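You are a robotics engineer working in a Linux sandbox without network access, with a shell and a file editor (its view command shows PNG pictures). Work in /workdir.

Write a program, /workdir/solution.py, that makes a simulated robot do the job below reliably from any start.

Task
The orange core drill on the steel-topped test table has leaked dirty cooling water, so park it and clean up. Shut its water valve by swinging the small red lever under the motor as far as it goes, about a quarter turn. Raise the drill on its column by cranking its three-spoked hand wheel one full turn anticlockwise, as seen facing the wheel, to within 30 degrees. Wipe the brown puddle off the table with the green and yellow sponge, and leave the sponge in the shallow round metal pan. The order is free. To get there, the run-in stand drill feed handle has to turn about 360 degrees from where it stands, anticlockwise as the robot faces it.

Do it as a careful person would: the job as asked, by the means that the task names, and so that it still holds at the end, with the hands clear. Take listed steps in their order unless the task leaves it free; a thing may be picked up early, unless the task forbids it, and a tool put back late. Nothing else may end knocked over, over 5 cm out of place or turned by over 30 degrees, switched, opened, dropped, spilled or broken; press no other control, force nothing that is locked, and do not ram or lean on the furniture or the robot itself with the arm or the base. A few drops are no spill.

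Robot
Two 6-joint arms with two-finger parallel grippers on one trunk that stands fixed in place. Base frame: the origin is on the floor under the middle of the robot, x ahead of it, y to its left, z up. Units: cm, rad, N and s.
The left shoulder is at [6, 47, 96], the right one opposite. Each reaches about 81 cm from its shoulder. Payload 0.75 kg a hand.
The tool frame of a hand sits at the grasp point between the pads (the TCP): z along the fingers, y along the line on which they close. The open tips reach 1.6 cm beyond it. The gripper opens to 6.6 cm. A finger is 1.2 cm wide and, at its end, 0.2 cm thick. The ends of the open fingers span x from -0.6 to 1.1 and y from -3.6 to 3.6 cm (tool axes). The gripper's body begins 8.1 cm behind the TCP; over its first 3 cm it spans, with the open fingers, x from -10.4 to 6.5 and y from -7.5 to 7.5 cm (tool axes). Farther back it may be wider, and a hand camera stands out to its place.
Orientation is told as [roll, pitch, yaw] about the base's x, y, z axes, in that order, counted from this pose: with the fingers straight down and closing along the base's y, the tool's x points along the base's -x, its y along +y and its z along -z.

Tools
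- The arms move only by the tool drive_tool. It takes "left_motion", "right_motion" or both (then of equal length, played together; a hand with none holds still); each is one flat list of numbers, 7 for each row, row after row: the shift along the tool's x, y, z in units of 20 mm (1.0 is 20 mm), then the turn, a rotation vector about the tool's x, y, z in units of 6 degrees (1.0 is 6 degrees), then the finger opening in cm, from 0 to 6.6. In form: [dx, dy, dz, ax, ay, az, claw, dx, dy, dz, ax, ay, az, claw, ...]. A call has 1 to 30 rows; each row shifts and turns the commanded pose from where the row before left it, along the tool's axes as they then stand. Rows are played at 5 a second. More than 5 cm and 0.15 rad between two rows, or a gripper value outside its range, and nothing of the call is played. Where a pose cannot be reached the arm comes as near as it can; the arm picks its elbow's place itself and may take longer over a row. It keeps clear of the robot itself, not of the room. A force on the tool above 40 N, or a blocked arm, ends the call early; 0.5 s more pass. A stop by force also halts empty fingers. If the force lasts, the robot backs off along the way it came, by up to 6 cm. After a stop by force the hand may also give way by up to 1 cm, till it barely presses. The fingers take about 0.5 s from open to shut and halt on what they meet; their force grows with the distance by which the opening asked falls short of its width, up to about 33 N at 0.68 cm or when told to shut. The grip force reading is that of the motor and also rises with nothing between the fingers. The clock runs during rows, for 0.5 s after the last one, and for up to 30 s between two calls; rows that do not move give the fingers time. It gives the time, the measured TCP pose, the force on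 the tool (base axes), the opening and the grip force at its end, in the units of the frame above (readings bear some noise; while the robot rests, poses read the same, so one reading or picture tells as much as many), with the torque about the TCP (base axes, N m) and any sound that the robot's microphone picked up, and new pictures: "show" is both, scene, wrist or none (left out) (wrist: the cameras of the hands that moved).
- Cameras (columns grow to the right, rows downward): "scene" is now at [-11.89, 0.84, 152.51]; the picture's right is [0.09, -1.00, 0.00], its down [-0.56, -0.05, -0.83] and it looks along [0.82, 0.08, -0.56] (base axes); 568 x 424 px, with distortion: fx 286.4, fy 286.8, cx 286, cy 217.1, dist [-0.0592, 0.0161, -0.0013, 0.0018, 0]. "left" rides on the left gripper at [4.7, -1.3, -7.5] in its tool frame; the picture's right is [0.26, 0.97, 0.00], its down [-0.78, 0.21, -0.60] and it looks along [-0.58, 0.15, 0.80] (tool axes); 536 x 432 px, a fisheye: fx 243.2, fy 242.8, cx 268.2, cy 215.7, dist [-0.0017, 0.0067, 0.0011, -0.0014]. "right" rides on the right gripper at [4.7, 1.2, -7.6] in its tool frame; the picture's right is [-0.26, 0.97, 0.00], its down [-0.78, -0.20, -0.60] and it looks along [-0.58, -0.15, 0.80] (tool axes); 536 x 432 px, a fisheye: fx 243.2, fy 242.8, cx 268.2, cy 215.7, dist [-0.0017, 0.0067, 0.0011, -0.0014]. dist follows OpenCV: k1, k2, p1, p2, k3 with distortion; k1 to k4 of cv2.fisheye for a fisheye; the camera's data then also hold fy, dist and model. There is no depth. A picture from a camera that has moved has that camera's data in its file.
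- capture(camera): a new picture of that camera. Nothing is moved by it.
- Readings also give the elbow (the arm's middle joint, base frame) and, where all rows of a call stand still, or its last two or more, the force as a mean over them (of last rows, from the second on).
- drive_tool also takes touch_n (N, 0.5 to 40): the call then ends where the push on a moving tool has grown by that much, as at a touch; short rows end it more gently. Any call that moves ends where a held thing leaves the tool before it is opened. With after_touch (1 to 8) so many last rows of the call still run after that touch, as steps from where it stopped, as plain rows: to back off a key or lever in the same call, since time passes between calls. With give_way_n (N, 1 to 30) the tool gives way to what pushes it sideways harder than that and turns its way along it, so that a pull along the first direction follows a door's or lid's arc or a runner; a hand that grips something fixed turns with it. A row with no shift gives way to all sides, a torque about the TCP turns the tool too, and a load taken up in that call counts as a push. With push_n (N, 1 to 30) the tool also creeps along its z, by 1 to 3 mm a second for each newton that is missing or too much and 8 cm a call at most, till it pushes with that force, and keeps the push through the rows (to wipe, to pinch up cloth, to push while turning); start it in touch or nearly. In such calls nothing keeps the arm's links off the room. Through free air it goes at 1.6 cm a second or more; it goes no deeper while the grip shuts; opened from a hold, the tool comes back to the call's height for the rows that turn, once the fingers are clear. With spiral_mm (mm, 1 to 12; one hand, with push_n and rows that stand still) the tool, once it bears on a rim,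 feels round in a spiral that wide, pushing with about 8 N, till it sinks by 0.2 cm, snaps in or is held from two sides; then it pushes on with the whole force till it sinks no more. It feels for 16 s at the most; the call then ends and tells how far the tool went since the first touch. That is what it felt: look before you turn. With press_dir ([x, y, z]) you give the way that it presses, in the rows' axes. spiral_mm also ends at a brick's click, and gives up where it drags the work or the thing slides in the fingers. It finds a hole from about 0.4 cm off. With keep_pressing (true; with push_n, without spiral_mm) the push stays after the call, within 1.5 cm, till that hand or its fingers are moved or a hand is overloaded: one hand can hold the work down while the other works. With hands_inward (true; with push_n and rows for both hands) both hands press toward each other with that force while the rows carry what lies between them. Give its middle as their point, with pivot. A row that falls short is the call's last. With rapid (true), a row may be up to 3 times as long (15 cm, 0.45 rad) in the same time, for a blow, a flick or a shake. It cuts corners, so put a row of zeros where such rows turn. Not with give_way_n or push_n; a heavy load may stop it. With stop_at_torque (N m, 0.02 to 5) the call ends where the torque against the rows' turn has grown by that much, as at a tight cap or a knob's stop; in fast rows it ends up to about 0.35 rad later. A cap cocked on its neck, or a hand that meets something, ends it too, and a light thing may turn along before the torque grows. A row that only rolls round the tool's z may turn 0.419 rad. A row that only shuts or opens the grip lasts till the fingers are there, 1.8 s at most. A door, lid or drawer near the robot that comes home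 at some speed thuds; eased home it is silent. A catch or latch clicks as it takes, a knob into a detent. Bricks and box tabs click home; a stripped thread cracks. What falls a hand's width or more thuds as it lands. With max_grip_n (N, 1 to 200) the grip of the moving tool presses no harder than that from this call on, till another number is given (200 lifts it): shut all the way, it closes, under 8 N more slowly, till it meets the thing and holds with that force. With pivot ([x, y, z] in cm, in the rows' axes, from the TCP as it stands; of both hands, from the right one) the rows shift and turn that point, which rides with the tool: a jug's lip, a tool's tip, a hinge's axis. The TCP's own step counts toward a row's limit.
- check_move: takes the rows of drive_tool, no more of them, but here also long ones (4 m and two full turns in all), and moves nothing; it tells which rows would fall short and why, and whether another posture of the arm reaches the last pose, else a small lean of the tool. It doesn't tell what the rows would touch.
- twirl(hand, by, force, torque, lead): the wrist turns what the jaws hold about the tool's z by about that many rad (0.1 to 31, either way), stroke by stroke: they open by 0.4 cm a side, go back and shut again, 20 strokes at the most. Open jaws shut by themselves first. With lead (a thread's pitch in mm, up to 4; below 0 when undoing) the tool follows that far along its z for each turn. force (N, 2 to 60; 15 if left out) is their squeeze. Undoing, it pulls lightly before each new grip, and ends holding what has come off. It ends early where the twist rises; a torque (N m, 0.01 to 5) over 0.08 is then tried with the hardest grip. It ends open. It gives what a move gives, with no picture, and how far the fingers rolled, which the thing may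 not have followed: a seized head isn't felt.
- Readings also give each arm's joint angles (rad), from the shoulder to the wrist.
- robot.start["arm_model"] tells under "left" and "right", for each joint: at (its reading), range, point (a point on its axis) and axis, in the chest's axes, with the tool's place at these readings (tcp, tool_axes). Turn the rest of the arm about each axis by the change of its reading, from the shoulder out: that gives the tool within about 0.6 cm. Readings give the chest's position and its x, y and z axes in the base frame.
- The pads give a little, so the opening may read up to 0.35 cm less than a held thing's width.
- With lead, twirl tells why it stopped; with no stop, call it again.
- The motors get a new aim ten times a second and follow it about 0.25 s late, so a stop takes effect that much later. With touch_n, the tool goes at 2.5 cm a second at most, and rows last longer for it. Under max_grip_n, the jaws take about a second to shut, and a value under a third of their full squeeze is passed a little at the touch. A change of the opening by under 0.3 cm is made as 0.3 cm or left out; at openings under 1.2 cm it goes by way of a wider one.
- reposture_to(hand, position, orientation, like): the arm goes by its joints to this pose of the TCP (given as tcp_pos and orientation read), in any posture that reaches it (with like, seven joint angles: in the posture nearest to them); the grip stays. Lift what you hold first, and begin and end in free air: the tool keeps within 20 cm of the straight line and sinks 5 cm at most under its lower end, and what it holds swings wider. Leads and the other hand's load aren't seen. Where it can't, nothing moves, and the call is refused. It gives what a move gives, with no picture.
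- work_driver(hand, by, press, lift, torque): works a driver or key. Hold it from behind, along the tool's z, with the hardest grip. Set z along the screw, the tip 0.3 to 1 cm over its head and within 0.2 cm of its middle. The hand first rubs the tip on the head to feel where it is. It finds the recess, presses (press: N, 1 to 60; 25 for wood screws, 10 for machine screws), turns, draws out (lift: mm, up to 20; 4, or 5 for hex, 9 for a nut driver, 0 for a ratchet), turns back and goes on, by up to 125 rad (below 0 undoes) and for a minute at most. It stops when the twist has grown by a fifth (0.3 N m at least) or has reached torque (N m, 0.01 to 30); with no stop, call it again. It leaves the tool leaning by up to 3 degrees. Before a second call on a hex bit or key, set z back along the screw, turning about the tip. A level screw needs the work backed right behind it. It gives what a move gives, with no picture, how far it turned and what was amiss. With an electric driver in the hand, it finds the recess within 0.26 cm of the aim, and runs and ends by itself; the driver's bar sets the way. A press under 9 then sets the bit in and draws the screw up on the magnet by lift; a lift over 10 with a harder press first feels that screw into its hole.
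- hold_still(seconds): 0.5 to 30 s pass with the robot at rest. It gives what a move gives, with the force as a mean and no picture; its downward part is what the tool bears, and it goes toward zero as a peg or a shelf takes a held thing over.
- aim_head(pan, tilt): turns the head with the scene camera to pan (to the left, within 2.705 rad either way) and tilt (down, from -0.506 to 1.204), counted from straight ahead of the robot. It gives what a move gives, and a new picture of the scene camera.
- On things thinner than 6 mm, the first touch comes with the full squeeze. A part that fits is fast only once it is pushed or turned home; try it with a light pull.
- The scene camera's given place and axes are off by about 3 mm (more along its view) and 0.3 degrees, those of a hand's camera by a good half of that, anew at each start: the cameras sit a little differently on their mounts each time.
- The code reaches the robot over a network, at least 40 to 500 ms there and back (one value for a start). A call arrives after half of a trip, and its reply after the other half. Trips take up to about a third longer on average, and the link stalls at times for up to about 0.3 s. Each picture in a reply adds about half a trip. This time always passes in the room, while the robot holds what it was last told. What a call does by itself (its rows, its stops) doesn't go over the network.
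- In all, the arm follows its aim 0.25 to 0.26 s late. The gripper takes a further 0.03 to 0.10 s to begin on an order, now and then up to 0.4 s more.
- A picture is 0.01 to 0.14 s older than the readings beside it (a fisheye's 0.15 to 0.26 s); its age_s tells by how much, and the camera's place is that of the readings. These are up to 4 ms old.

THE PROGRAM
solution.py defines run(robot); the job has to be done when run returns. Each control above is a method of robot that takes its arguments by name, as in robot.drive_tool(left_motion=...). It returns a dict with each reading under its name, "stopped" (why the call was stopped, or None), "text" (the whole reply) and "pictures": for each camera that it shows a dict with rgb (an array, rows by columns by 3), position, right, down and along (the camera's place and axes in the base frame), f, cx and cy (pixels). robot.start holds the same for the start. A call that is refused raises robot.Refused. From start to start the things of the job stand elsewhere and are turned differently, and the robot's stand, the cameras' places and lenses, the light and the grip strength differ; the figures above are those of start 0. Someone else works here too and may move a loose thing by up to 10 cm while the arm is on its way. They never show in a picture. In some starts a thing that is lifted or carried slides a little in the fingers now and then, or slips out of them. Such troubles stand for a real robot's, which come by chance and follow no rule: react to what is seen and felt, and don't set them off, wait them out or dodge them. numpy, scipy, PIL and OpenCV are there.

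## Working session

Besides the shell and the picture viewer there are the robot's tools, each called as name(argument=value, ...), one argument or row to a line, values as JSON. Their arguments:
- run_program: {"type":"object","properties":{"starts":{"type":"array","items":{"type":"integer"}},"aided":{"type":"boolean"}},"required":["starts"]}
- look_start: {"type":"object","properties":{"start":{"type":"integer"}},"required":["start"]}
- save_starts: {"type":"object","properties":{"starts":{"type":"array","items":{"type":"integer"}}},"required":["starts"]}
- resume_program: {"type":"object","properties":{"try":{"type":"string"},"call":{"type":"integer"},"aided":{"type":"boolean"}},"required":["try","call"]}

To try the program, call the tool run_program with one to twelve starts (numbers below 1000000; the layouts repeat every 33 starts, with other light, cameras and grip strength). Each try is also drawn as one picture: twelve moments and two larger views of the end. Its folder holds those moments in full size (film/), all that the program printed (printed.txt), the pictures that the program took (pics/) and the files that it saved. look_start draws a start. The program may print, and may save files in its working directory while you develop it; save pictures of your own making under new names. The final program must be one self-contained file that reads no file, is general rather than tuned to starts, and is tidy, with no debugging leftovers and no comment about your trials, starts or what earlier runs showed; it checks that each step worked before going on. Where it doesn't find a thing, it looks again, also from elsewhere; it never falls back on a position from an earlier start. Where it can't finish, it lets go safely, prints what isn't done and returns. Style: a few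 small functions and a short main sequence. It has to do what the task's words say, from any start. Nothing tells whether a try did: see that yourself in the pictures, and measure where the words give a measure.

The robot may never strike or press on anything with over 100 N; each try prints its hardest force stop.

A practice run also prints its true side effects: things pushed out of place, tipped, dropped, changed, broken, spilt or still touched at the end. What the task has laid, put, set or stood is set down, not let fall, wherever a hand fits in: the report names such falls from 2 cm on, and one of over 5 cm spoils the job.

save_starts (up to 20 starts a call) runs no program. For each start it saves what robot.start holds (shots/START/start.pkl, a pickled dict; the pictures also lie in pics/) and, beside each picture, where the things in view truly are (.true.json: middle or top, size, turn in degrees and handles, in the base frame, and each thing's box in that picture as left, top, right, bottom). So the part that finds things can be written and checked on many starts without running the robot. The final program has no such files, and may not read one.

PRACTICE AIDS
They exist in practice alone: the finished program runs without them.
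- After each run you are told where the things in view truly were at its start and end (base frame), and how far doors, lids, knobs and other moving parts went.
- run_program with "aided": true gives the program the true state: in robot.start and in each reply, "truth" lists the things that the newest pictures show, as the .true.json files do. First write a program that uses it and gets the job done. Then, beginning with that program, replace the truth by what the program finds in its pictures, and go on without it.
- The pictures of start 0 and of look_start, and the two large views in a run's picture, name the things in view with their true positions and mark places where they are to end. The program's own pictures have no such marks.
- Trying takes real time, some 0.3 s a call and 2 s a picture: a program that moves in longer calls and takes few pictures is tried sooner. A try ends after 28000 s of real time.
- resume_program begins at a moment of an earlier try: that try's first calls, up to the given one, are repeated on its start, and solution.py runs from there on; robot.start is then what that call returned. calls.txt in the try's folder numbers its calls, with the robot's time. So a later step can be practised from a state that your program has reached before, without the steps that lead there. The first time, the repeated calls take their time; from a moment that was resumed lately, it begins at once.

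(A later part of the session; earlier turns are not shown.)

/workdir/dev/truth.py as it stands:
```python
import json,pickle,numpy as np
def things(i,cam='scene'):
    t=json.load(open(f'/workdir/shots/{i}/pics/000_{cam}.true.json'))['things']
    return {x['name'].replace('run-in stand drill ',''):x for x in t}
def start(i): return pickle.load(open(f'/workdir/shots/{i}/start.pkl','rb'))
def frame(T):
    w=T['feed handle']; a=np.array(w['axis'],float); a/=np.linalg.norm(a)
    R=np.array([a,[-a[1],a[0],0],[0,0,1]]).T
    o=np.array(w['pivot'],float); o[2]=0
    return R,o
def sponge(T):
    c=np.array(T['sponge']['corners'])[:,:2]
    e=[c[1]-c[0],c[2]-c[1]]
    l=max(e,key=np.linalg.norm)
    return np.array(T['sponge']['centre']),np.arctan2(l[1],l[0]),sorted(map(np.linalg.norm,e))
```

```bash
cd /workdir; cat src/p8* src/p9*; cat dev/offline.py dev/t53.py dev/devlog.py dev/brief.sh
```

```text
# ---------------------------------------------------------------- cleaning up

def lookouts(arm):
    """Takes the arm home, then to places over the table, and gives the pictures that can be had from each."""
    for spot in (None, xyz(-14, 50, TOP), xyz(-20, 38, TOP), xyz(-10, 58, TOP)):
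        if spot is None:
            arm.go_home()
        else:
            poses = shift(spot) @ pressing(*grid(ALL_ROUND, [0, 15 * DEG, 30 * DEG])) @ shift(xyz(z=-20))
            ease = arm.rate(poses[:, None], arm.bench.solids(), WIDE)
            if ease.max() <= 0:
                continue
            arm.travel(poses[ease.argmax()])
        yield scene_view(arm.robot, arm.bench)
        yield hand_view(arm)


def survey(arm):
    """Finds where the sponge and the pan are now and, the first time, the puddle."""
    missing = {"sponge": seen_sponge, "pan": seen_pan, **({"puddle": seen_puddle} if arm.bench.puddle is None else {})}
    for view in lookouts(arm):
        for name, find in list(missing.items()):
            found = find(view)
            if found is not None:
                setattr(arm.bench, name, found)
                del missing[name]
        if not missing:
            return
    raise Failed(f"the {' and the '.join(missing)} could not be found")


def seen_dirt(arm):
    """The brown water that is left where the puddle was; None if there is none."""
    points = np.vstack(seen_stains(scene_view(arm.robot, arm.bench)) + [np.empty((0, 3))])
    points = points[gap(points, balls(arm.bench.puddle[::25], 0)) < 1.5]
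    return points if len(points) > 50 else None


def approach(arm, sponge, look):
    """Comes to this pose in the sponge's frame, and gives that frame as the arm's camera tells it."""
    arm.travel(sponge @ look)
    view = hand_view(arm)
    seen = seen_sponge(view)
    if seen is not None:
        moved, yaw = place(seen - sponge), wrap(twist(inv(sponge) @ seen)[Z], np.pi)
        if norm(moved) < 4 and abs(yaw) < 15 * DEG:
            return fit_sponge(view, shift(moved) @ sponge @ turn(Z, yaw))
    raise Failed("the sponge is no longer where it was")


def nudge(arm):
    """Slides and turns the sponge under the fingertips."""
    frames, press = plan_nudge(arm)
    felt = approach(arm, frames[0], lifted(press @ STAND_OFF, 1))
    path = shift(place(felt - frames[0])) @ frames @ press
    arm.grip(SPREAD)
    arm.move(lifted(path[0], 0.5), 0.4)
    arm.glide(*lifted(path, -1.7), step=0.8)
    arm.move(lifted(arm.pose, 4), 1.0)


def touches_pan(bench):
    return norm((carry(bench.sponge, OUTLINE) - bench.pan)[:, :2], axis=1).min() < PAN_RADIUS + 1.3


def rake(arm):
    """Draws a sponge that may lean on the pan's rim off it, to the side where most of it lies."""
    bench = arm.bench
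    out = (place(bench.sponge) - bench.pan) * xyz(1, 1)
    inward, outward = ([3, 3, 1, -1], [8, 2.2, 1, 0.7]), ([1, 1, 7, 13.5], [8, 2.6, 2.6, 1.3])
    radii, heights = inward if norm(out) < PAN_RADIUS else outward
    line = shift(bench.pan + np.outer(radii, unit(out)) + xyz(z=heights))
    paths = line @ pressing(*grid(ALL_ROUND, [0, 15 * DEG, 30 * DEG]))[:, None]
    path = paths[arm.rate(paths, bench.solids(without=["sponge"]), WIDE, beyond=-2).argmax()]
    arm.travel(path[0])
    arm.grip(2.0)
    for pose in [*path, lifted(path[-1], 5)]:
        arm.move(pose, 0.6)


def check_hold(arm):
    if arm.reply[arm.name + "_grip_force"] < 4.5:
        raise Failed("the sponge is not held")


def sink(arm, sponge, pose):
    """Steers the fingertips to their place at this pose in the sponge's frame, and gives that frame as seen then."""
    by = place((sponge @ pose - arm.pose) @ CORNER)
    by -= arm.pose[:3, Z] * min(by @ arm.pose[:3, Z], 0)  # drawing back would bring the joints' backlash into play
    arm.glide(arm.pointing(shift(by) @ arm.pose), step=0.5)
    return fit_sponge(hand_view(arm), sponge)


def take(arm, end, tilt):
    """Grips the sponge. The jaws barely span it, and a finger that catches on its edge would roll it over.

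    Gives the shift from where things are to where the arm reckons them."""
    sponge = arm.bench.sponge @ turn(Z, end)
    felt = approach(arm, sponge, holding(tilt, 6))
    arm.move(felt @ holding(tilt, 3.5), 0.4)
    for step, height in enumerate([2, 1, 0.35, 0.35, 0.35]):
        felt = sink(arm, felt, holding(tilt, height))
        if step > 1 and abs(place(inv(felt) @ arm.pose @ CORNER)[Y]) < 0.06:
            break
    if norm(twist(inv(felt) @ sink(arm, felt, holding(tilt, -1.3)))) > 3 * DEG:
        raise Failed("a finger caught on the sponge's edge")
    arm.glide(arm.pointing(felt @ holding(tilt)), step=0.5)
    arm.grip(PINCH)
    check_hold(arm)
    return shift(place(felt - sponge))


def ferry(arm, tilt, error, paths):
    """Carries the held sponge to over the start of the best of these paths, and gives the tool's poses on that path."""
    way, path = plan_ferry(arm, tilt, inv(error) @ arm.pose @ inv(holding(tilt)), paths)
    for pose in error @ way @ holding(tilt):
        if not arm.move(pose, 0.7):
            raise Failed("the sponge could not be carried")
        check_hold(arm)
    return error @ path @ holding(tilt)


def wipe(arm, path):
    """Rubs the sponge twice round the path, pressed lightly onto the table."""
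    arm.move(path[0], 0.5)
    for pose in lifted(np.r_[path, path], -1.3):
        if not arm.glide(pose, step=1.2):
            arm.glide(pose, step=1.2)
        check_hold(arm)
    arm.bench.wiped = True


def over_pan(arm, tilt, error):
    """Carries the sponge over the pan, wherever that is seen now, and gives the tool's pose for laying it in."""
    bench = arm.bench
    for _ in range(4):
        goal = ferry(arm, tilt, error, lays(bench))[0]
        moved = pan_offset(hand_view(arm), bench.pan + place(error))
        if norm(moved) < 1.2:
            return shift(moved) @ goal
        bench.pan = bench.pan + moved
    raise Failed("the pan was not found")


def stir(arm):
    """Moves the fingertips once round a small circle."""
    circle = shift(1.3 * xyz(np.cos(ALL_ROUND[::4]), np.sin(ALL_ROUND[::4]))) @ arm.pose
    arm.glide(*map(arm.pointing, circle), arm.aim)


def lies_flat(arm, sponge):
    with suppress(Failed):
        return norm(twist(inv(sponge) @ fit_sponge(hand_view(arm), sponge))[:2]) < 9 * DEG
    return False


def lay(arm, tilt, goal):
    """Sets the sponge down in the pan. Stirring gets it off the rim and leaves room all round for letting go."""
    arm.move(lifted(goal, 3.5), 0.3)
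    arm.move(goal, 0.5)
    sponge = arm.pose @ inv(holding(tilt))
    stir(arm)
    arm.let_go()
    for _ in range(3):
        if lies_flat(arm, sponge):
            return
        arm.grip(SPREAD)
        arm.move(sponge @ holding(tilt, -1.2), 0.5, step=0.6)
        stir(arm)
        arm.move(lifted(arm.pose, 4), 1.0)
        arm.grip(WIDE)
    raise Failed("the sponge does not lie flat in the pan")


def use_sponge(arm, dirt, end, tilt):
    """Takes the sponge, wipes until the table is clean and lays the sponge in the pan, or else back on the table."""
    error = take(arm, end, tilt)
    low = place(arm.pose)[Z]
    try:
        for _ in range(3):
            if dirt is not None:
                wipe(arm, ferry(arm, tilt, error, wipes(dirt)))
            goal = over_pan(arm, tilt, error)
            dirt = seen_dirt(arm)
            if dirt is None:
                break
    except Failed:
        check_hold(arm)
        with suppress(Failed):
            ferry(arm, tilt, error, wipes(arm.bench.puddle))
        arm.move(lifted(arm.pose, low - place(arm.pose)[Z]))
        raise
    lay(arm, tilt, goal)


def clean_up(arm):
    """Looks and acts by turns, till the table is seen clean and the sponge in the pan."""
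    bench, laid, mishap = arm.bench, False, None
    for attempt in range(10):
        survey(arm)
        covered = gap(bench.puddle, balls(place(bench.sponge)[None], 4)).min() < 0
        dirt = seen_dirt(arm) if bench.wiped and not covered else bench.puddle
        if laid and dirt is None and norm((place(bench.sponge) - bench.pan)[:2]) < 3:
            return
        worth, *hold = plan_holds(arm, bench.sponge[None])[0]
        try:
            laid = False
            if mishap and touches_pan(bench):
                rake(arm)
            elif worth < max(0.35 - 0.08 * attempt, 0.05):
                nudge(arm)
            else:
                use_sponge(arm, dirt, *hold)
                laid = True
            mishap = None
        except Failed as failure:
            mishap = failure
        arm.let_go()
    raise Failed(mishap or "the table is not clean, or the sponge not in the pan")
# ---------------------------------------------------------------- the job

def scene_pictures(robot):
    yield robot.start["pictures"]["scene"]
    for pan in (0.0, 0.4, -0.4, 0.8, -0.8):
        yield robot.aim_head(pan=pan, tilt=0.6)["pictures"]["scene"]


def find_bench(robot):
    """The bench with its hand wheel, looked for with the head turned other ways if they are not seen at first."""
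    for picture in scene_pictures(robot):
        bench = fit_bench(picture)
        phase = bench and seen_turn(View(picture, bench.pose, bench.mount), bench, range(3), 60 * DEG)
        if phase is not None:
            bench.phase = phase
            return bench
    return None


def nearest(arms, x, y):
    return min(arms, key=lambda arm: norm(place(arm.shoulder)[:2] - [x, y]))


def carry_out(step, arm, what):
    """Does one step; where it fails, lets go and tries once more, then tells what is not done."""
    for first in (True, False):
        try:
            return step(arm)
        except (Failed, arm.robot.Refused) as failure:
            print(f"Trying again to {what}: {failure}." if first else f"NOT DONE: could not {what}: {failure}.")
        with suppress(Failed, arm.robot.Refused):
            arm.let_go()


def run(robot):
    bench = find_bench(robot)
    if bench is None:
        print("NOT DONE: nothing of the job, as the table with the drill was not found.")
        return
    arms = [Arm(robot, bench, name) for name in ("left", "right")]
    at_drill, at_puddle = nearest(arms, -25, 0), nearest(arms, -15, 50)
    carry_out(raise_drill, at_drill, "raise the drill")
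    carry_out(shut_valve, at_drill, "shut the water valve")
    carry_out(Arm.go_home, at_drill, "take the hand clear of the drill")
    carry_out(clean_up, at_puddle, "wipe up and leave the sponge in the pan")
    carry_out(Arm.go_home, at_puddle, "take the hand clear of the table")
import sys,glob,pickle,time
sys.path.insert(0,'/workdir/dev')
import truth as TR
for f in sorted(glob.glob('/workdir/src/p*.py')): exec(open(f).read())
np.set_printoptions(precision=1,suppress=True,linewidth=200)
class Fake:
    def __init__(s,i): s.start=TR.start(i)
def setup(i,pose=None):
    T=TR.things(i);R,o=TR.frame(T);P=np.eye(4);P[:3,:3]=R;P[:3,3]=o
    b=Bench(P if pose is None else pose);r=Fake(i)
    c,yaw,_=TR.sponge(T);b.sponge=inv(P)@shift(c)@turn(Z,yaw);b.pan=carry(inv(P),np.array([T['drip pan']['centre']]))[0]*[1,1,0]+xyz(z=TOP)
    return b,[Arm(r,b,n) for n in('left','right')]
exec(open('/workdir/dev/offline.py').read())
seen=set()
for i in range(33):
    b,arms=setup(i);arm=nearest(arms,-25,0);key=tuple(place(arm.shoulder).round())
    if key in seen: continue
    seen.add(key);b.turned=355*DEG;pivot=PIVOT+place(b.carriage())
    f,way=plan_push(arm,pivot)
    path=lever_path(pivot, LEVER_OPEN, LEVER_SHUT, f)
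    look=shift(pivot)@lever_path(xyz(), 30 * DEG, LEVER_SHUT, f)[1] @ STAND_OFF@shift(xyz(z=-1))
    q,spare=arm.ease(np.r_[[look,path[0]@STAND_OFF],path],way)
    print(i,arm.name,place(arm.shoulder),(np.array(angles_of(f@inv(frame(xyz(), xyz(x=1), xyz(y=-1)))))/DEG).round(),way,'spare %.0f room %.1f look %.1f'%(spare/DEG,arm.clearance(q,b.solids(),0,beyond=-5).min(),arm.clearance(q[0],b.solids(),WIDE)),(q[0]/DEG).round())
import pickle, sys, builtins, time as _time
np.set_printoptions(precision=1, suppress=True, linewidth=220)
LOG, VIEWS = [], [0]
_T0 = _time.time()
_out = open('log.txt', 'w', buffering=1)
def print(*a, **k): builtins.print(*a, **k, file=_out)
say = builtins.print
def TRUTH(r):
    t = r.get('truth') or []
    return {x['name'].replace('run-in stand drill ', ''): x for x in (t['things'] if isinstance(t, dict) else t)}
def WHO(n=2):
    f = sys._getframe(n); names = []
    while f and len(names) < 6 and f.f_code.co_name != 'run':
        names.append(f.f_code.co_name); f = f.f_back
    return '<'.join(n for n in names if n not in ('glide', 'play', 'note', 'keep', 'swing'))
def facts(bench, T, who):
    tr = ''
    if ('stroke' in who or 'raise' in who) and 'feed handle' in T: tr = 'wheel %.0f' % T['feed handle']['now']
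    elif 'valve' in who or 'lever' in who: tr = 'valve %s' % T.get('water valve', {}).get('now')
    elif 'sponge' in T:
        c = np.array(T['sponge']['corners']); e = max([c[1] - c[0], c[2] - c[1]], key=lambda v: norm(v[:2]))
        e = inv(bench.pose)[:3, :3] @ e
        tr = 'sp %s %.0f' % (carry(inv(bench.pose), np.array([T['sponge']['centre']]))[0], wrap(np.arctan2(e[1], e[0]), np.pi) / DEG)
    return tr
_play = Arm.play
_swing = Arm.swing
def swing(s, q):
    try: ok = _swing(s, q)
    except s.robot.Refused as e:
        print('   REFUSED', e, s.q / DEG, q / DEG); raise
    return note(s, [s.tool(q)], ok)
Arm.swing = swing
def play(s, poses, claw=None, **kw):
    return note(s, poses, _play(s, poses, claw, **kw))
def note(s, poses, ok):
    r = s.reply; who = WHO(1)
    F = inv(s.bench.pose)[:3, :3] @ r[s.name + '_force']
    LOG.append(dict(h=s.name, who=who, r={k: v for k, v in r.items() if k != 'pictures'}, aim=poses[-1], pose=s.pose, q=s.q, qaim=s.joints(poses[-1]), bench=s.bench.pose, mount=s.bench.mount, turned=s.bench.turned, claw=float(s.claw), state={k: v for k, v in vars(s.bench).items()}))
    pickle.dump(LOG, open('log.pkl', 'wb'))
    stop = (s.stopped or '').replace('out of reach','STOP short').replace('the force on the tool passed its limit', 'F').replace('stopped in row', 'STOP').replace('(%s hand)' % s.name, '').split('(the read')[0]
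    print('%5.1f %s %-18s n%d' % (r['clock'], s.name[0], who[:18], len(poses)), place(s.pose), 'lag', place(poses[-1]) - place(s.pose), 'F', F.round().astype(int), 'op %.1f' % s.opening, (np.nan_to_num(s.q) / DEG).round().astype(int), facts(s.bench, TRUTH(r), who), stop[:70])
    return ok
Arm.play = play
def keep(robot, bench, camera, arm=None):
    r = robot.capture(camera=camera); who = WHO(2); VIEWS[0] += 1
    p = r['pictures'][camera]
    pickle.dump(dict(p=p, who=who, truth=TRUTH(r), state=dict(vars(bench)), pose=arm and arm.pose, mount=arm and arm.mount, opening=arm and arm.opening), open('view_%03d.pkl' % VIEWS[0], 'wb'))
    print('      view %d %s %s' % (VIEWS[0], camera, who), facts(bench, TRUTH(r), who))
    return p
def scene_view(robot, bench): return View(keep(robot, bench, 'scene'), bench.pose, bench.mount)
def hand_view(arm): return View(keep(arm.robot, arm.bench, arm.name, arm), arm.bench.pose, arm.mount)
def traced(name, show):
    f = globals()[name]
    def keep(*a, **k):
        try: r = f(*a, **k)
        except Failed as e:
            print('   FAILED', name, e); raise
        if show: print('   >', name, None if r is None else show(r, *a))
        return r
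    globals()[name] = keep
yaw_of = lambda T: wrap(twist(T)[Z], np.pi) / DEG
traced('seen_turn', lambda r, *a: '%.1f' % (r / DEG))
traced('seen_lever', lambda r, v, p: '%s %.1f' % (r[0] - p, r[1] / DEG))
traced('seen_sponge', lambda r, *a: '%s %.0f' % (place(r), yaw_of(r)))
traced('fit_sponge', lambda r, v, s: '%s %s' % (place(inv(s) @ r), twist(inv(s) @ r) / DEG))
traced('seen_pan', lambda r, *a: r)
traced('pan_offset', lambda r, *a: r)
traced('seen_puddle', lambda r, *a: len(r))
traced('seen_dirt', lambda r, *a: '%d %s' % (len(r), r.mean(0)))
traced('lies_flat', lambda r, *a: r)
traced('plan_nudge', lambda r, *a: '%s %.0f' % (place(r[0][-1] - r[0][0]), twist(inv(r[0][0]) @ r[0][-1])[Z] / DEG))
traced('sink', lambda r, arm, *a: place(inv(r) @ arm.pose @ CORNER).round(2).tolist())
for _n in ('use_sponge', 'nudge', 'rake'): traced(_n, None)
traced('touches_pan', lambda r, *a: r)
_plan_holds = plan_holds
def plan_holds(arm, s):
    r = _plan_holds(arm, s)
    if len(s) == 1: print('   > hold %.2f end %.0f tilt %.0f' % (r[0][0], r[0][1] / DEG, r[0][2] / DEG))
    return r
#!/bin/bash
# brief.sh glob: one line of notable events per run
for r in /workdir/runs/$1; do echo "${r##*/}: $(grep -E "REFUSED|Trying|NOT|FAILED (use|nudge)|plan_nudge|pan_offset|> hold|seen_dirt [0-9]|lies_flat F|seen_turn None|seen_lever None|STOP short" $r/log.txt | sed -E 's/^ *> //; s/.*(r|l) ([a-z_]+)<.*STOP short/short(\2)/; s/ *REFUSED.*/REFUSED/; s/ end [0-9]+ tilt [0-9]+//; s/seen_dirt ([0-9]+).*/dirt \1/; s/plan_nudge.*/nudge/; s/pan_offset/pan/; s/ +/ /g' | cut -c1-90 | tr '\n' ';')"; done
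```

```bash
cd /workdir; ls runs | tail -20; grep -h REFUSED runs/0*/log.txt | cut -c1-400 | sort | uniq -c | sort -rn | head -20; cat dev/t57.py dev/t58.py dev/t59.py | head -80
```

```text
039_start10
039_start12
039_start13
039_start14
039_start3
039_start7
040_start0
040_start1
040_start10
040_start13
040_start14
040_start7
041_start105
041_start138
041_start171
041_start51
041_start53
041_start72
041_start86
041_start94
      4    REFUSED it found no way there; nothing moved [-96.1  19.9 167.  101.8 109.8  44.2] [-101.4   21.9  168.7  105.9  108.2   49.4]
      2    REFUSED it found no way there; nothing moved [-91.6  17.4 166.1  97.8 111.1  39.9] [-101.4   21.9  168.7  105.9  108.2   49.4]
      1 REFUSED it found no way there; nothing moved [ 34.9  34.1  63.2 111.6 -70.5  11. ] [10.9  1.6 74.4 63.9  9.8 22.5]
      1    REFUSED it found no way there; nothing moved [-96.   19.8 166.9 101.7 109.8  44.2] [-101.4   21.9  168.7  105.9  108.2   49.4]
      1    REFUSED it found no way there; nothing moved [-82.8  12.8 164.4  90.  113.6  31.8] [-101.4   21.9  168.7  105.9  108.2   49.4]
      1    REFUSED it found no way there; nothing moved [-130.   -53.3  139.4   69.1   76.9   -2.5] [-130.4  -69.6  138.    62.7   75.7   -7.6]
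      1    REFUSED it found no way there; nothing moved [-126.4  -34.7  139.9   74.9   80.3    2.5] [-129.5  -57.6  116.9   50.1   79.6   23.9]
      1    REFUSED it found no way there; nothing moved [-116.2  -51.7   84.5  150.3  106.3  -49.8] [-117.5  -31.4  100.   138.3  108.8  -36.4]
      1    REFUSED it found no way there; nothing moved [ 22.3 -49.2 100.5  46.9  34.    9.9] [ 42.8 -80.4 110.5  98.1 -40.4  17.9]
      1    REFUSED it found no way there; nothing moved [ 16.4 -38.5 113.9   9.9  30.8  -5.3] [ 37.8 -65.3 125.7  24.  -27.    4.4]
      1    REFUSED it found no way there; nothing moved [ 16.4 -38.5 113.9   9.9  30.8  -5.3] [ 15.3 -45.4 133.6  13.2 -16.5 -24.6]
      1    REFUSED it found no way there; nothing moved [ 16.4 -38.5 113.9   9.9  30.8  -5.3] [ 11.8 -49.6 134.6   9.1 -21.3 -26. ]
      1    REFUSED it found no way there; nothing moved [ 11.9 -34.7 120.    9.1  25.8 -17.2] [ 20.3 -55.2 147.   24.4 -43.4 -32.5]
      1    REFUSED it found no way there; nothing moved [ 11.9 -34.7 120.    9.1  25.8 -17.2] [ 15.9 -46.  140.1  17.6 -20.7 -31.2]
      1    REFUSED it found no way there; nothing moved [ 11.9 -34.7 120.    9.1  25.8 -17.2] [ 14.5 -43.4 139.6  14.8 -25.8 -36.9]
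      1    REFUSED it found no way there; nothing moved [  8.7 -40.4 137.7  16.5 -14.8 -34.2] [ 10.2 -48.9 152.7  19.8 -52.9 -43.2]
      1    REFUSED it found no way there; nothing moved [  7.5 -26.5 107.    3.5  59.2 -11.5] [ 22.4 -45.3 140.3  11.5 -42.  -34.6]
      1    REFUSED it found no way there; nothing moved [  6.7 -28.5 107.8   7.   50.6 -14.4] [ 19.7 -51.1 142.8  23.3 -68.  -44.4]
      1    REFUSED it found no way there; nothing moved [  6.6 -28.5 107.7   6.9  50.7 -14.4] [ 19.6 -51.2 142.8  23.3 -68.  -44.4]
      1    REFUSED it found no way there; nothing moved [  5.8 -26.8 108.2   4.2  59.  -10.9] [ 17.3 -45.6 142.9  14.  -41.6 -33.8]
exec(open('/workdir/dev/offline.py').read())
import re
L=pickle.load(open('/workdir/runs/041_start105/log.pkl','rb'))
print([e['r']['text'][:420] for e in L if 'out of reach' in e['r']['text']][0])
def feats(a,b):
    q=np.linspace(a,b,21);T=links(q)[2];p=place(T);d=p-p[0];u=unit(p[-1]-p[0])
    return 'len %.0f dev %.1f sink %.1f dz %.1f pitch %.0f>%.0f turn %.0f'%(norm(p[-1]-p[0]),norm(d-np.outer(d@u,u),axis=1).max(),min(p[0,2],p[-1,2])-p[:,2].min(),p[-1,2]-p[0,2],np.arccos(T[0,2,2])/DEG,np.arccos(T[-1,2,2])/DEG,norm(twist(inv(T[0])@T[-1]))/DEG)
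ok=[];no=[]
for run in sorted(glob.glob('/workdir/runs/0[34]*')):
    try: L=pickle.load(open(run+'/log.pkl','rb'))
    except Exception: continue
    last={}
    for e in L:
        if e['h'] in last and e['who'].startswith('travel') and last[e['h']][4]*e['q'][4]<0: ok.append((last[e['h']],e['q']))
        last[e['h']]=e['q']
    for l in open(run+'/log.txt'):
        if 'REFUSED' in l:
            a,b=[np.array(x.split(),float)*DEG for x in re.findall(r'\[([^]]*)\]',l)]
            if a[4]*b[4]<0: no.append((a,b))
print(len(ok),len(no))
np.set_printoptions(precision=0)
for a,b in no: print('NO',a/DEG,b/DEG,feats(a,b))
ok.sort(key=lambda x:abs(x[0][3]+x[1][3]))
for a,b in ok[:16]: print('ok',a/DEG,b/DEG,feats(a,b))
exec(open('/workdir/dev/offline.py').read())
for r in ('041_start105','041_start86'):
  L=pickle.load(open('/workdir/runs/%s/log.pkl'%r,'rb'))
  for e in [e for e in L if 'out of reach' in e['r']['text']][:1]: print([l for l in e['r']['text'].split('\n') if ': [' not in l or len(l)>90][-4:], e['q']/DEG,e['qaim']/DEG)
exec(open('/workdir/dev/offline.py').read())
def parts(q,side=-1):
    upper, fore, tool = links(q)
    hand = hand_balls(WIDE, side);P=carry(tool,hand[:,:3]);r=hand[:,3]
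    s=norm(P,axis=1)-r
    U=carry(upper,xyz(z=np.arange(0,31,2)))
    u=norm(P[:,None]-U,axis=-1)-r[:,None]
    i,j=np.unravel_index(u.argmin(),u.shape)
    return s.min(),int(s.argmin()),P[s.argmin()].round(1),u.min(),int(i),int(2*j)
print('refused',parts(np.array([25.2,-51.4,155.8,-58.5,105.5,-136.8])*DEG),parts(np.array([-101.4,21.9,168.7,105.9,108.2,49.4])*DEG))
for k in np.linspace(0,1,6): print(parts((np.array([25.2,-51.4,155.8,-58.5,105.5,-136.8])*(1-k)+k*np.array([-11.8,-50,161.2,-72.5,73.3,-148.4]))*DEG))
R=[]
for run in sorted(glob.glob('/workdir/runs/0[34]*')):
    try: L=pickle.load(open(run+'/log.pkl','rb'))
    except Exception: continue
    R+=[(parts(e['q'],1 if e['h']=='left' else -1),run.split('/')[-1],e['who'][:14],(e['q']/DEG).round(),'SHORT' if 'out of reach' in e['r']['text'] else '') for e in L if e['q'][2]>135*DEG]
np.set_printoptions(precision=1)
seen=[]
for x in sorted(R,key=lambda x:x[0][3]):
    if any(np.abs(x[3]-s).max()<12 for s in seen): continue
    seen.append(x[3]);print('%.1f %d %s | %.1f %d %d'%x[0],*x[1:])
    if len(seen)>13: break
```

```bash
cd /workdir; head -40 runs/041_start105/log.txt | cut -c1-230; echo; head -30 runs/041_start138/log.txt | cut -c1-230
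```

```text
   > seen_turn -0.5
      view 1 scene scene_view<raise_drill<carry_out wheel 0
   > seen_turn 0.0
  3.3 r travel<stroke<rais n1 [-11.6  23.1 115.2] lag [-0.3 -0.2  0.9] F [8 8 8] op 6.6 [  8 -27 107   3  59 -12] wheel 0 
   REFUSED it found no way there; nothing moved [  7.5 -26.5 107.    3.5  59.2 -11.5] [ 22.4 -45.3 140.3  11.5 -42.  -34.6]
  5.4 r travel<stroke<rais n1 [-13.1  26.3 119.4] lag [-0.3 -0.3  0.9] F [7 8 7] op 6.6 [ 12 -35 120   9  26 -17] wheel 0 
   REFUSED it found no way there; nothing moved [ 11.9 -34.7 120.    9.1  25.8 -17.2] [ 20.3 -55.2 147.   24.4 -43.4 -32.5]
   REFUSED it found no way there; nothing moved [ 11.9 -34.7 120.    9.1  25.8 -17.2] [ 14.5 -43.4 139.6  14.8 -25.8 -36.9]
   REFUSED it found no way there; nothing moved [ 11.9 -34.7 120.    9.1  25.8 -17.2] [ 15.9 -46.  140.1  17.6 -20.7 -31.2]
Trying again to raise the drill: the right arm did not get where it was sent.
  7.3 r grip<let_go<carry_ n3 [-13.1  26.3 119.4] lag [-0.3 -0.3  0.9] F [7 7 6] op 6.6 [ 12 -35 120   9  26 -17] sp [-10.2  51.8  73.6] 79 
      view 2 scene scene_view<raise_drill<carry_out wheel 0
   > seen_turn 0.0
  9.4 r travel<stroke<rais n1 [-17.3  18.  110.6] lag [-0.1 -0.3  0.4] F [6 9 5] op 6.6 [ 23 -44 128 -18  54 -54] wheel 0 
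 10.8 r travel<stroke<rais n1 [-15.8   5.7 108.8] lag [ 0.1 -0.3  0.2] F [2 7 6] op 6.6 [ 34 -54 136 -44  82 -92] wheel 0 
 12.1 r travel<stroke<rais n1 [-14.2  -5.8 112.1] lag [ 0.  -0.2  0.2] F [5 5 5] op 6.6 [  44  -65  145  -70  110 -130] wheel 0 
 13.1 r travel<stroke<rais n1 [-16.3  -8.3 104. ] lag [ 0.   0.  -0.1] F [-6 -6  6] op 6.6 [  30  -52  155  -58  109 -134] wheel 0 
      view 3 right hand_view<stroke<raise_drill<carry_out wheel 0
   > seen_turn 4.1
 14.2 r move<stroke<raise_ n7 [-16.   -8.9 103.5] lag [ 4.1 -4.7 -1.9] F [-6  1  8] op 6.6 [  25  -51  156  -58  105 -137] wheel 0 STOP short
 15.7 r stroke<raise_drill n5 [-20.3  -4.7 106.3] lag [-0.1  0.3  0.1] F [  4 -10  -5] op 6.6 [  51  -43  147  -45  125 -120] wheel 0 
      view 4 scene scene_view<raise_drill<carry_out wheel 0
   > seen_turn 0.1
 17.1 r travel<stroke<rais n1 [-16.4  -8.2 103.8] lag [ 0.1 -0.1  0.1] F [ 0 10  4] op 6.6 [  29  -50  155  -57  109 -134] wheel 0 
      view 5 right hand_view<stroke<raise_drill<carry_out wheel 0
   > seen_turn 5.6
 18.1 r move<stroke<raise_ n6 [-15.6  -9.2 103.6] lag [ 3.7 -4.5 -0.9] F [-2 11  6] op 6.6 [  23  -52  156  -60  104 -138] wheel 0 STOP short
 19.7 r stroke<raise_drill n5 [-19.9  -5.1 106.2] lag [-0.1  0.4  0.3] F [  4 -10  -6] op 6.6 [  50  -44  148  -47  125 -121] wheel 0 
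      view 6 scene scene_view<raise_drill<carry_out wheel 0
   > seen_turn -0.4
 21.1 r travel<stroke<rais n1 [-16.4  -8.1 103.8] lag [ 0.1 -0.1  0.1] F [-1  9  4] op 6.6 [  29  -50  155  -57  108 -134] wheel 0 
      view 7 right hand_view<stroke<raise_drill<carry_out wheel 0
   > seen_turn 3.5
 22.1 r move<stroke<raise_ n6 [-15.7  -9.  103.5] lag [ 3.8 -4.5 -1.4] F [-1 12  5] op 6.6 [  24  -51  156  -59  104 -138] wheel 0 STOP short
 23.7 r stroke<raise_drill n5 [-20.1  -4.8 106.2] lag [-0.1  0.3  0.2] F [  3 -10  -6] op 6.6 [  50  -43  148  -46  125 -120] wheel 0 
      view 8 scene scene_view<raise_drill<carry_out wheel 0
   > seen_turn -0.4
 25.1 r travel<stroke<rais n1 [-16.4  -8.1 103.8] lag [ 0.1 -0.1  0.1] F [-2  9  4] op 6.6 [  29  -50  155  -57  109 -134] wheel 0 
      view 9 right hand_view<stroke<raise_drill<carry_out wheel 0
   > seen_turn 5.6

   > seen_turn -0.9
      view 1 scene scene_view<raise_drill<carry_out wheel 0
   > seen_turn 0.1
  3.3 r travel<stroke<rais n1 [-11.5  22.7 114.6] lag [-0.3 -0.2  0.9] F [8 8 9] op 6.6 [  6 -27 108   4  59 -11] wheel 0 
   REFUSED it found no way there; nothing moved [  5.8 -26.8 108.2   4.2  59.  -10.9] [ 17.3 -45.6 142.9  14.  -41.6 -33.8]
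  5.2 r travel<stroke<rais n1 [-17.4  26.2 125.3] lag [-0.4 -0.4  0.8] F [5 8 8] op 6.6 [ 16 -39 114  10  31  -5] wheel 0 
   REFUSED it found no way there; nothing moved [ 16.4 -38.5 113.9   9.9  30.8  -5.3] [ 37.8 -65.3 125.7  24.  -27.    4.4]
   REFUSED it found no way there; nothing moved [ 16.4 -38.5 113.9   9.9  30.8  -5.3] [ 15.3 -45.4 133.6  13.2 -16.5 -24.6]
   REFUSED it found no way there; nothing moved [ 16.4 -38.5 113.9   9.9  30.8  -5.3] [ 11.8 -49.6 134.6   9.1 -21.3 -26. ]
Trying again to raise the drill: the right arm did not get where it was sent.
  7.5 r grip<let_go<carry_ n3 [-17.5  26.3 125.3] lag [-0.2 -0.4  0.8] F [4 7 7] op 6.6 [ 16 -39 114  11  31  -6] sp [-10.6  52.1  73.6] 80 
      view 2 scene scene_view<raise_drill<carry_out wheel 0
   > seen_turn 0.1
  9.5 r travel<stroke<rais n1 [-18.8  18.1 110. ] lag [-0.1 -0.3  0.4] F [5 8 6] op 6.6 [ 24 -43 127 -15  58 -55] wheel 0 
 10.9 r travel<stroke<rais n1 [-16.6   4.9 104.3] lag [ 0.1 -0.2  0.2] F [6 8 4] op 6.6 [  32  -49  141  -41   84 -103] wheel 0 
 12.3 r travel<stroke<rais n1 [-15.   -6.  107.3] lag [ 0.  -0.2  0.2] F [5 8 3] op 6.6 [  40  -56  154  -67  111 -152] wheel 0 
 13.3 r travel<stroke<rais n1 [-16.4  -8.3 104. ] lag [ 0.1  0.1 -0.1] F [-6 -6  7] op 6.6 [  28  -52  155  -58  107 -136] wheel 0 
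      view 3 right hand_view<stroke<raise_drill<carry_out wheel 0
   > seen_turn 4.6
 14.5 r move<stroke<raise_ n7 [-15.8  -9.  103.5] lag [ 4.  -4.5 -1.9] F [-6  3 10] op 6.6 [  22  -52  156  -60  103 -138] wheel 0 STOP short
 16.1 r stroke<raise_drill n5 [-20.1  -4.8 106.1] lag [-0.1  0.3  0.3] F [  4 -10  -4] op 6.6 [  49  -44  148  -47  124 -122] wheel 0 
      view 4 scene scene_view<raise_drill<carry_out wheel 0
   > seen_turn -0.8
 17.5 r travel<stroke<rais n1 [-16.4  -8.1 103.6] lag [ 0.1 -0.1  0.1] F [0 9 4] op 6.6 [  27  -51  155  -57  107 -135] wheel 0 
      view 5 right hand_view<stroke<raise_drill<carry_out wheel 0
   > seen_turn 5.2
 18.6 r move<stroke<raise_ n6 [-16.   -8.7 103.5] lag [ 4.1 -4.9 -1.2] F [-4 11  5] op 6.6 [  24  -52  156  -59  104 -137] wheel 0 STOP short
 20.1 r stroke<raise_drill n5 [-20.3  -4.6 106.2] lag [-0.2  0.4  0.3] F [  4 -10  -6] op 6.6 [  50  -44  147  -46  124 -120] wheel 0 
      view 6 scene scene_view<raise_drill<carry_out wheel 0
   > seen_turn -0.8
```

```bash
cd /workdir; python3 dev/t59.py 2>&1 | cut -c1-200; python3 dev/t53.py; cat dev/ed.py
```

```text
refused (np.float64(7.305741848544496), 18, array([ 0.9, -3.4,  9.7]), np.float64(4.991005314544309), 18, 6) (np.float64(8.592612267429018), 22, array([ -2.2, -11. ,  -3.9]), np.float64(8.592612267429
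(np.float64(7.305741848544496), 18, array([ 0.9, -3.4,  9.7]), np.float64(4.991005314544309), 18, 6)
(np.float64(7.2902423162547265), 18, array([ 1.3, -4.5,  9.1]), np.float64(5.435501193637343), 18, 6)
(np.float64(7.516911154156448), 18, array([ 1.4, -5.8,  8.7]), np.float64(6.163526934809262), 18, 6)
(np.float64(7.942405911406029), 18, array([ 1.4, -7. ,  8.3]), np.float64(6.986891851013839), 18, 4)
(np.float64(8.51356076501897), 18, array([ 1.1, -8.3,  7.9]), np.float64(7.895887583531289), 18, 4)
(np.float64(9.177162584853248), 18, array([ 0.7, -9.4,  7.7]), np.float64(8.85972815975089), 18, 2)
7.3 18 [ 1.  -2.6  9.9] | 4.9 18 6 041_start105 travel<stroke< [  30.  -51.  155.  -57.  109. -134.] 
9.0 18 [ 1.2 -3.6 11.4] | 6.7 18 8 036_start39 travel<stroke< [  24.  -53.  152.  122. -104.   37.] 
9.4 18 [ 0.6  2.1 12.2] | 6.9 18 8 041_start105 stroke<raise_d [  50.  -44.  148.  -47.  125. -121.] 
10.9 18 [ 0.9 -4.8 13.1] | 7.4 18 10 041_start138 travel<stroke< [  40.  -56.  154.  -67.  111. -152.] 
7.4 22 [5.3 0.9 9.3] | 7.4 22 0 041_start72 travel<stroke< [ 10. -58. 171.  31. -91. -47.] 
7.6 22 [ 3.8 -0.4 10.2] | 7.6 22 0 037_start171 travel<stroke< [ -6. -67. 171.   6. -57. -47.] 
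10.6 18 [-0.2 -3.3 13.2] | 8.2 18 8 041_start171 travel<shut_va [  -7.  -54.  147.  -62.  110. -137.] 
9.7 18 [-0.9 -4.4 11.9] | 8.4 18 6 041_start171 travel<shut_va [ -33.  -54.  147.  -62.  102. -129.] 
10.2 18 [ 1.2 -2.4 12.9] | 8.8 18 6 036_start39 travel<stroke< [  9. -59. 144. 132. -99.  42.] 
10.6 12 [ 9.2 -7.6  4.6] | 8.8 12 6 037_start171 travel<shut_va [-83.  13. 164.  90. 114.  32.] 
11.3 18 [-0.9 -3.6 13.8] | 8.9 18 8 036_start39 travel<stroke< [   9.  -61.  146.  129. -102.   30.] 
9.9 0 [ 8.2 -2.2  5.9] | 9.0 6 6 041_start138 travel<shut_va [  26.  -49.  136.  -18.  116. -106.] 
9.0 18 [ 6.6 -4.4  9. ] | 9.0 18 0 041_start72 crank<stroke<r [ -14.  -56.  147.  -35.   59. -144.] 
10.1 18 [ 1.2 -1.5 12.9] | 9.1 18 4 036_start39 travel<stroke< [ -4. -62. 143. 139. -96.  46.] 
0 right [-69.  -22.8  96. ] [ -0.  -0. -15.] 1 spare 24 room 3.1 look 4.7 [  27.   37.   88. -123.   53.  -43.]
2 right [-69.  -17.8  96. ] [ -0.  -0. -15.] 1 spare 28 room 3.1 look 4.7 [  21.   34.   94. -131.   51.  -36.]
6 right [-32.5  -4.8  96. ] [ -0. -15.  30.] 1 spare 20 room 2.2 look 1.9 [-105.   21.  155.   91.  105.    4.]
12 right [-64.  -22.8  96. ] [ -0.  -0. -15.] 1 spare 32 room 3.1 look 4.7 [  30.   31.  101. -124.   58.  -38.]
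18 right [-69.  -27.8  96. ] [-0. -0.  0.] 1 spare 26 room 2.2 look 3.6 [  25.   35.   93. -142.   44.  -29.]
20 right [-74.  -22.8  96. ] [-0. -0.  0.] 1 spare 18 room 2.2 look 3.6 [  17.   39.   84. -151.   37.  -24.]
28 left [-42.5  48.2  96. ] [ -0.  -0. -15.] 1 spare 11 room 3.0 look 4.7 [-27.  46.  72. 107.  62.  58.]
def sub(f,a,b,n=1):
    f='/workdir/src/'+f;s=open(f).read(); assert s.count(a)>=1,(f,a); open(f,'w').write(s.replace(a,b) if n==0 else s.replace(a,b,n))
def span(f,a,b,new):
    f='/workdir/src/'+f;s=open(f).read(); i=s.index(a); j=s.index(b,i) if b else len(s); open(f,'w').write(s[:i]+new+s[j:])
```

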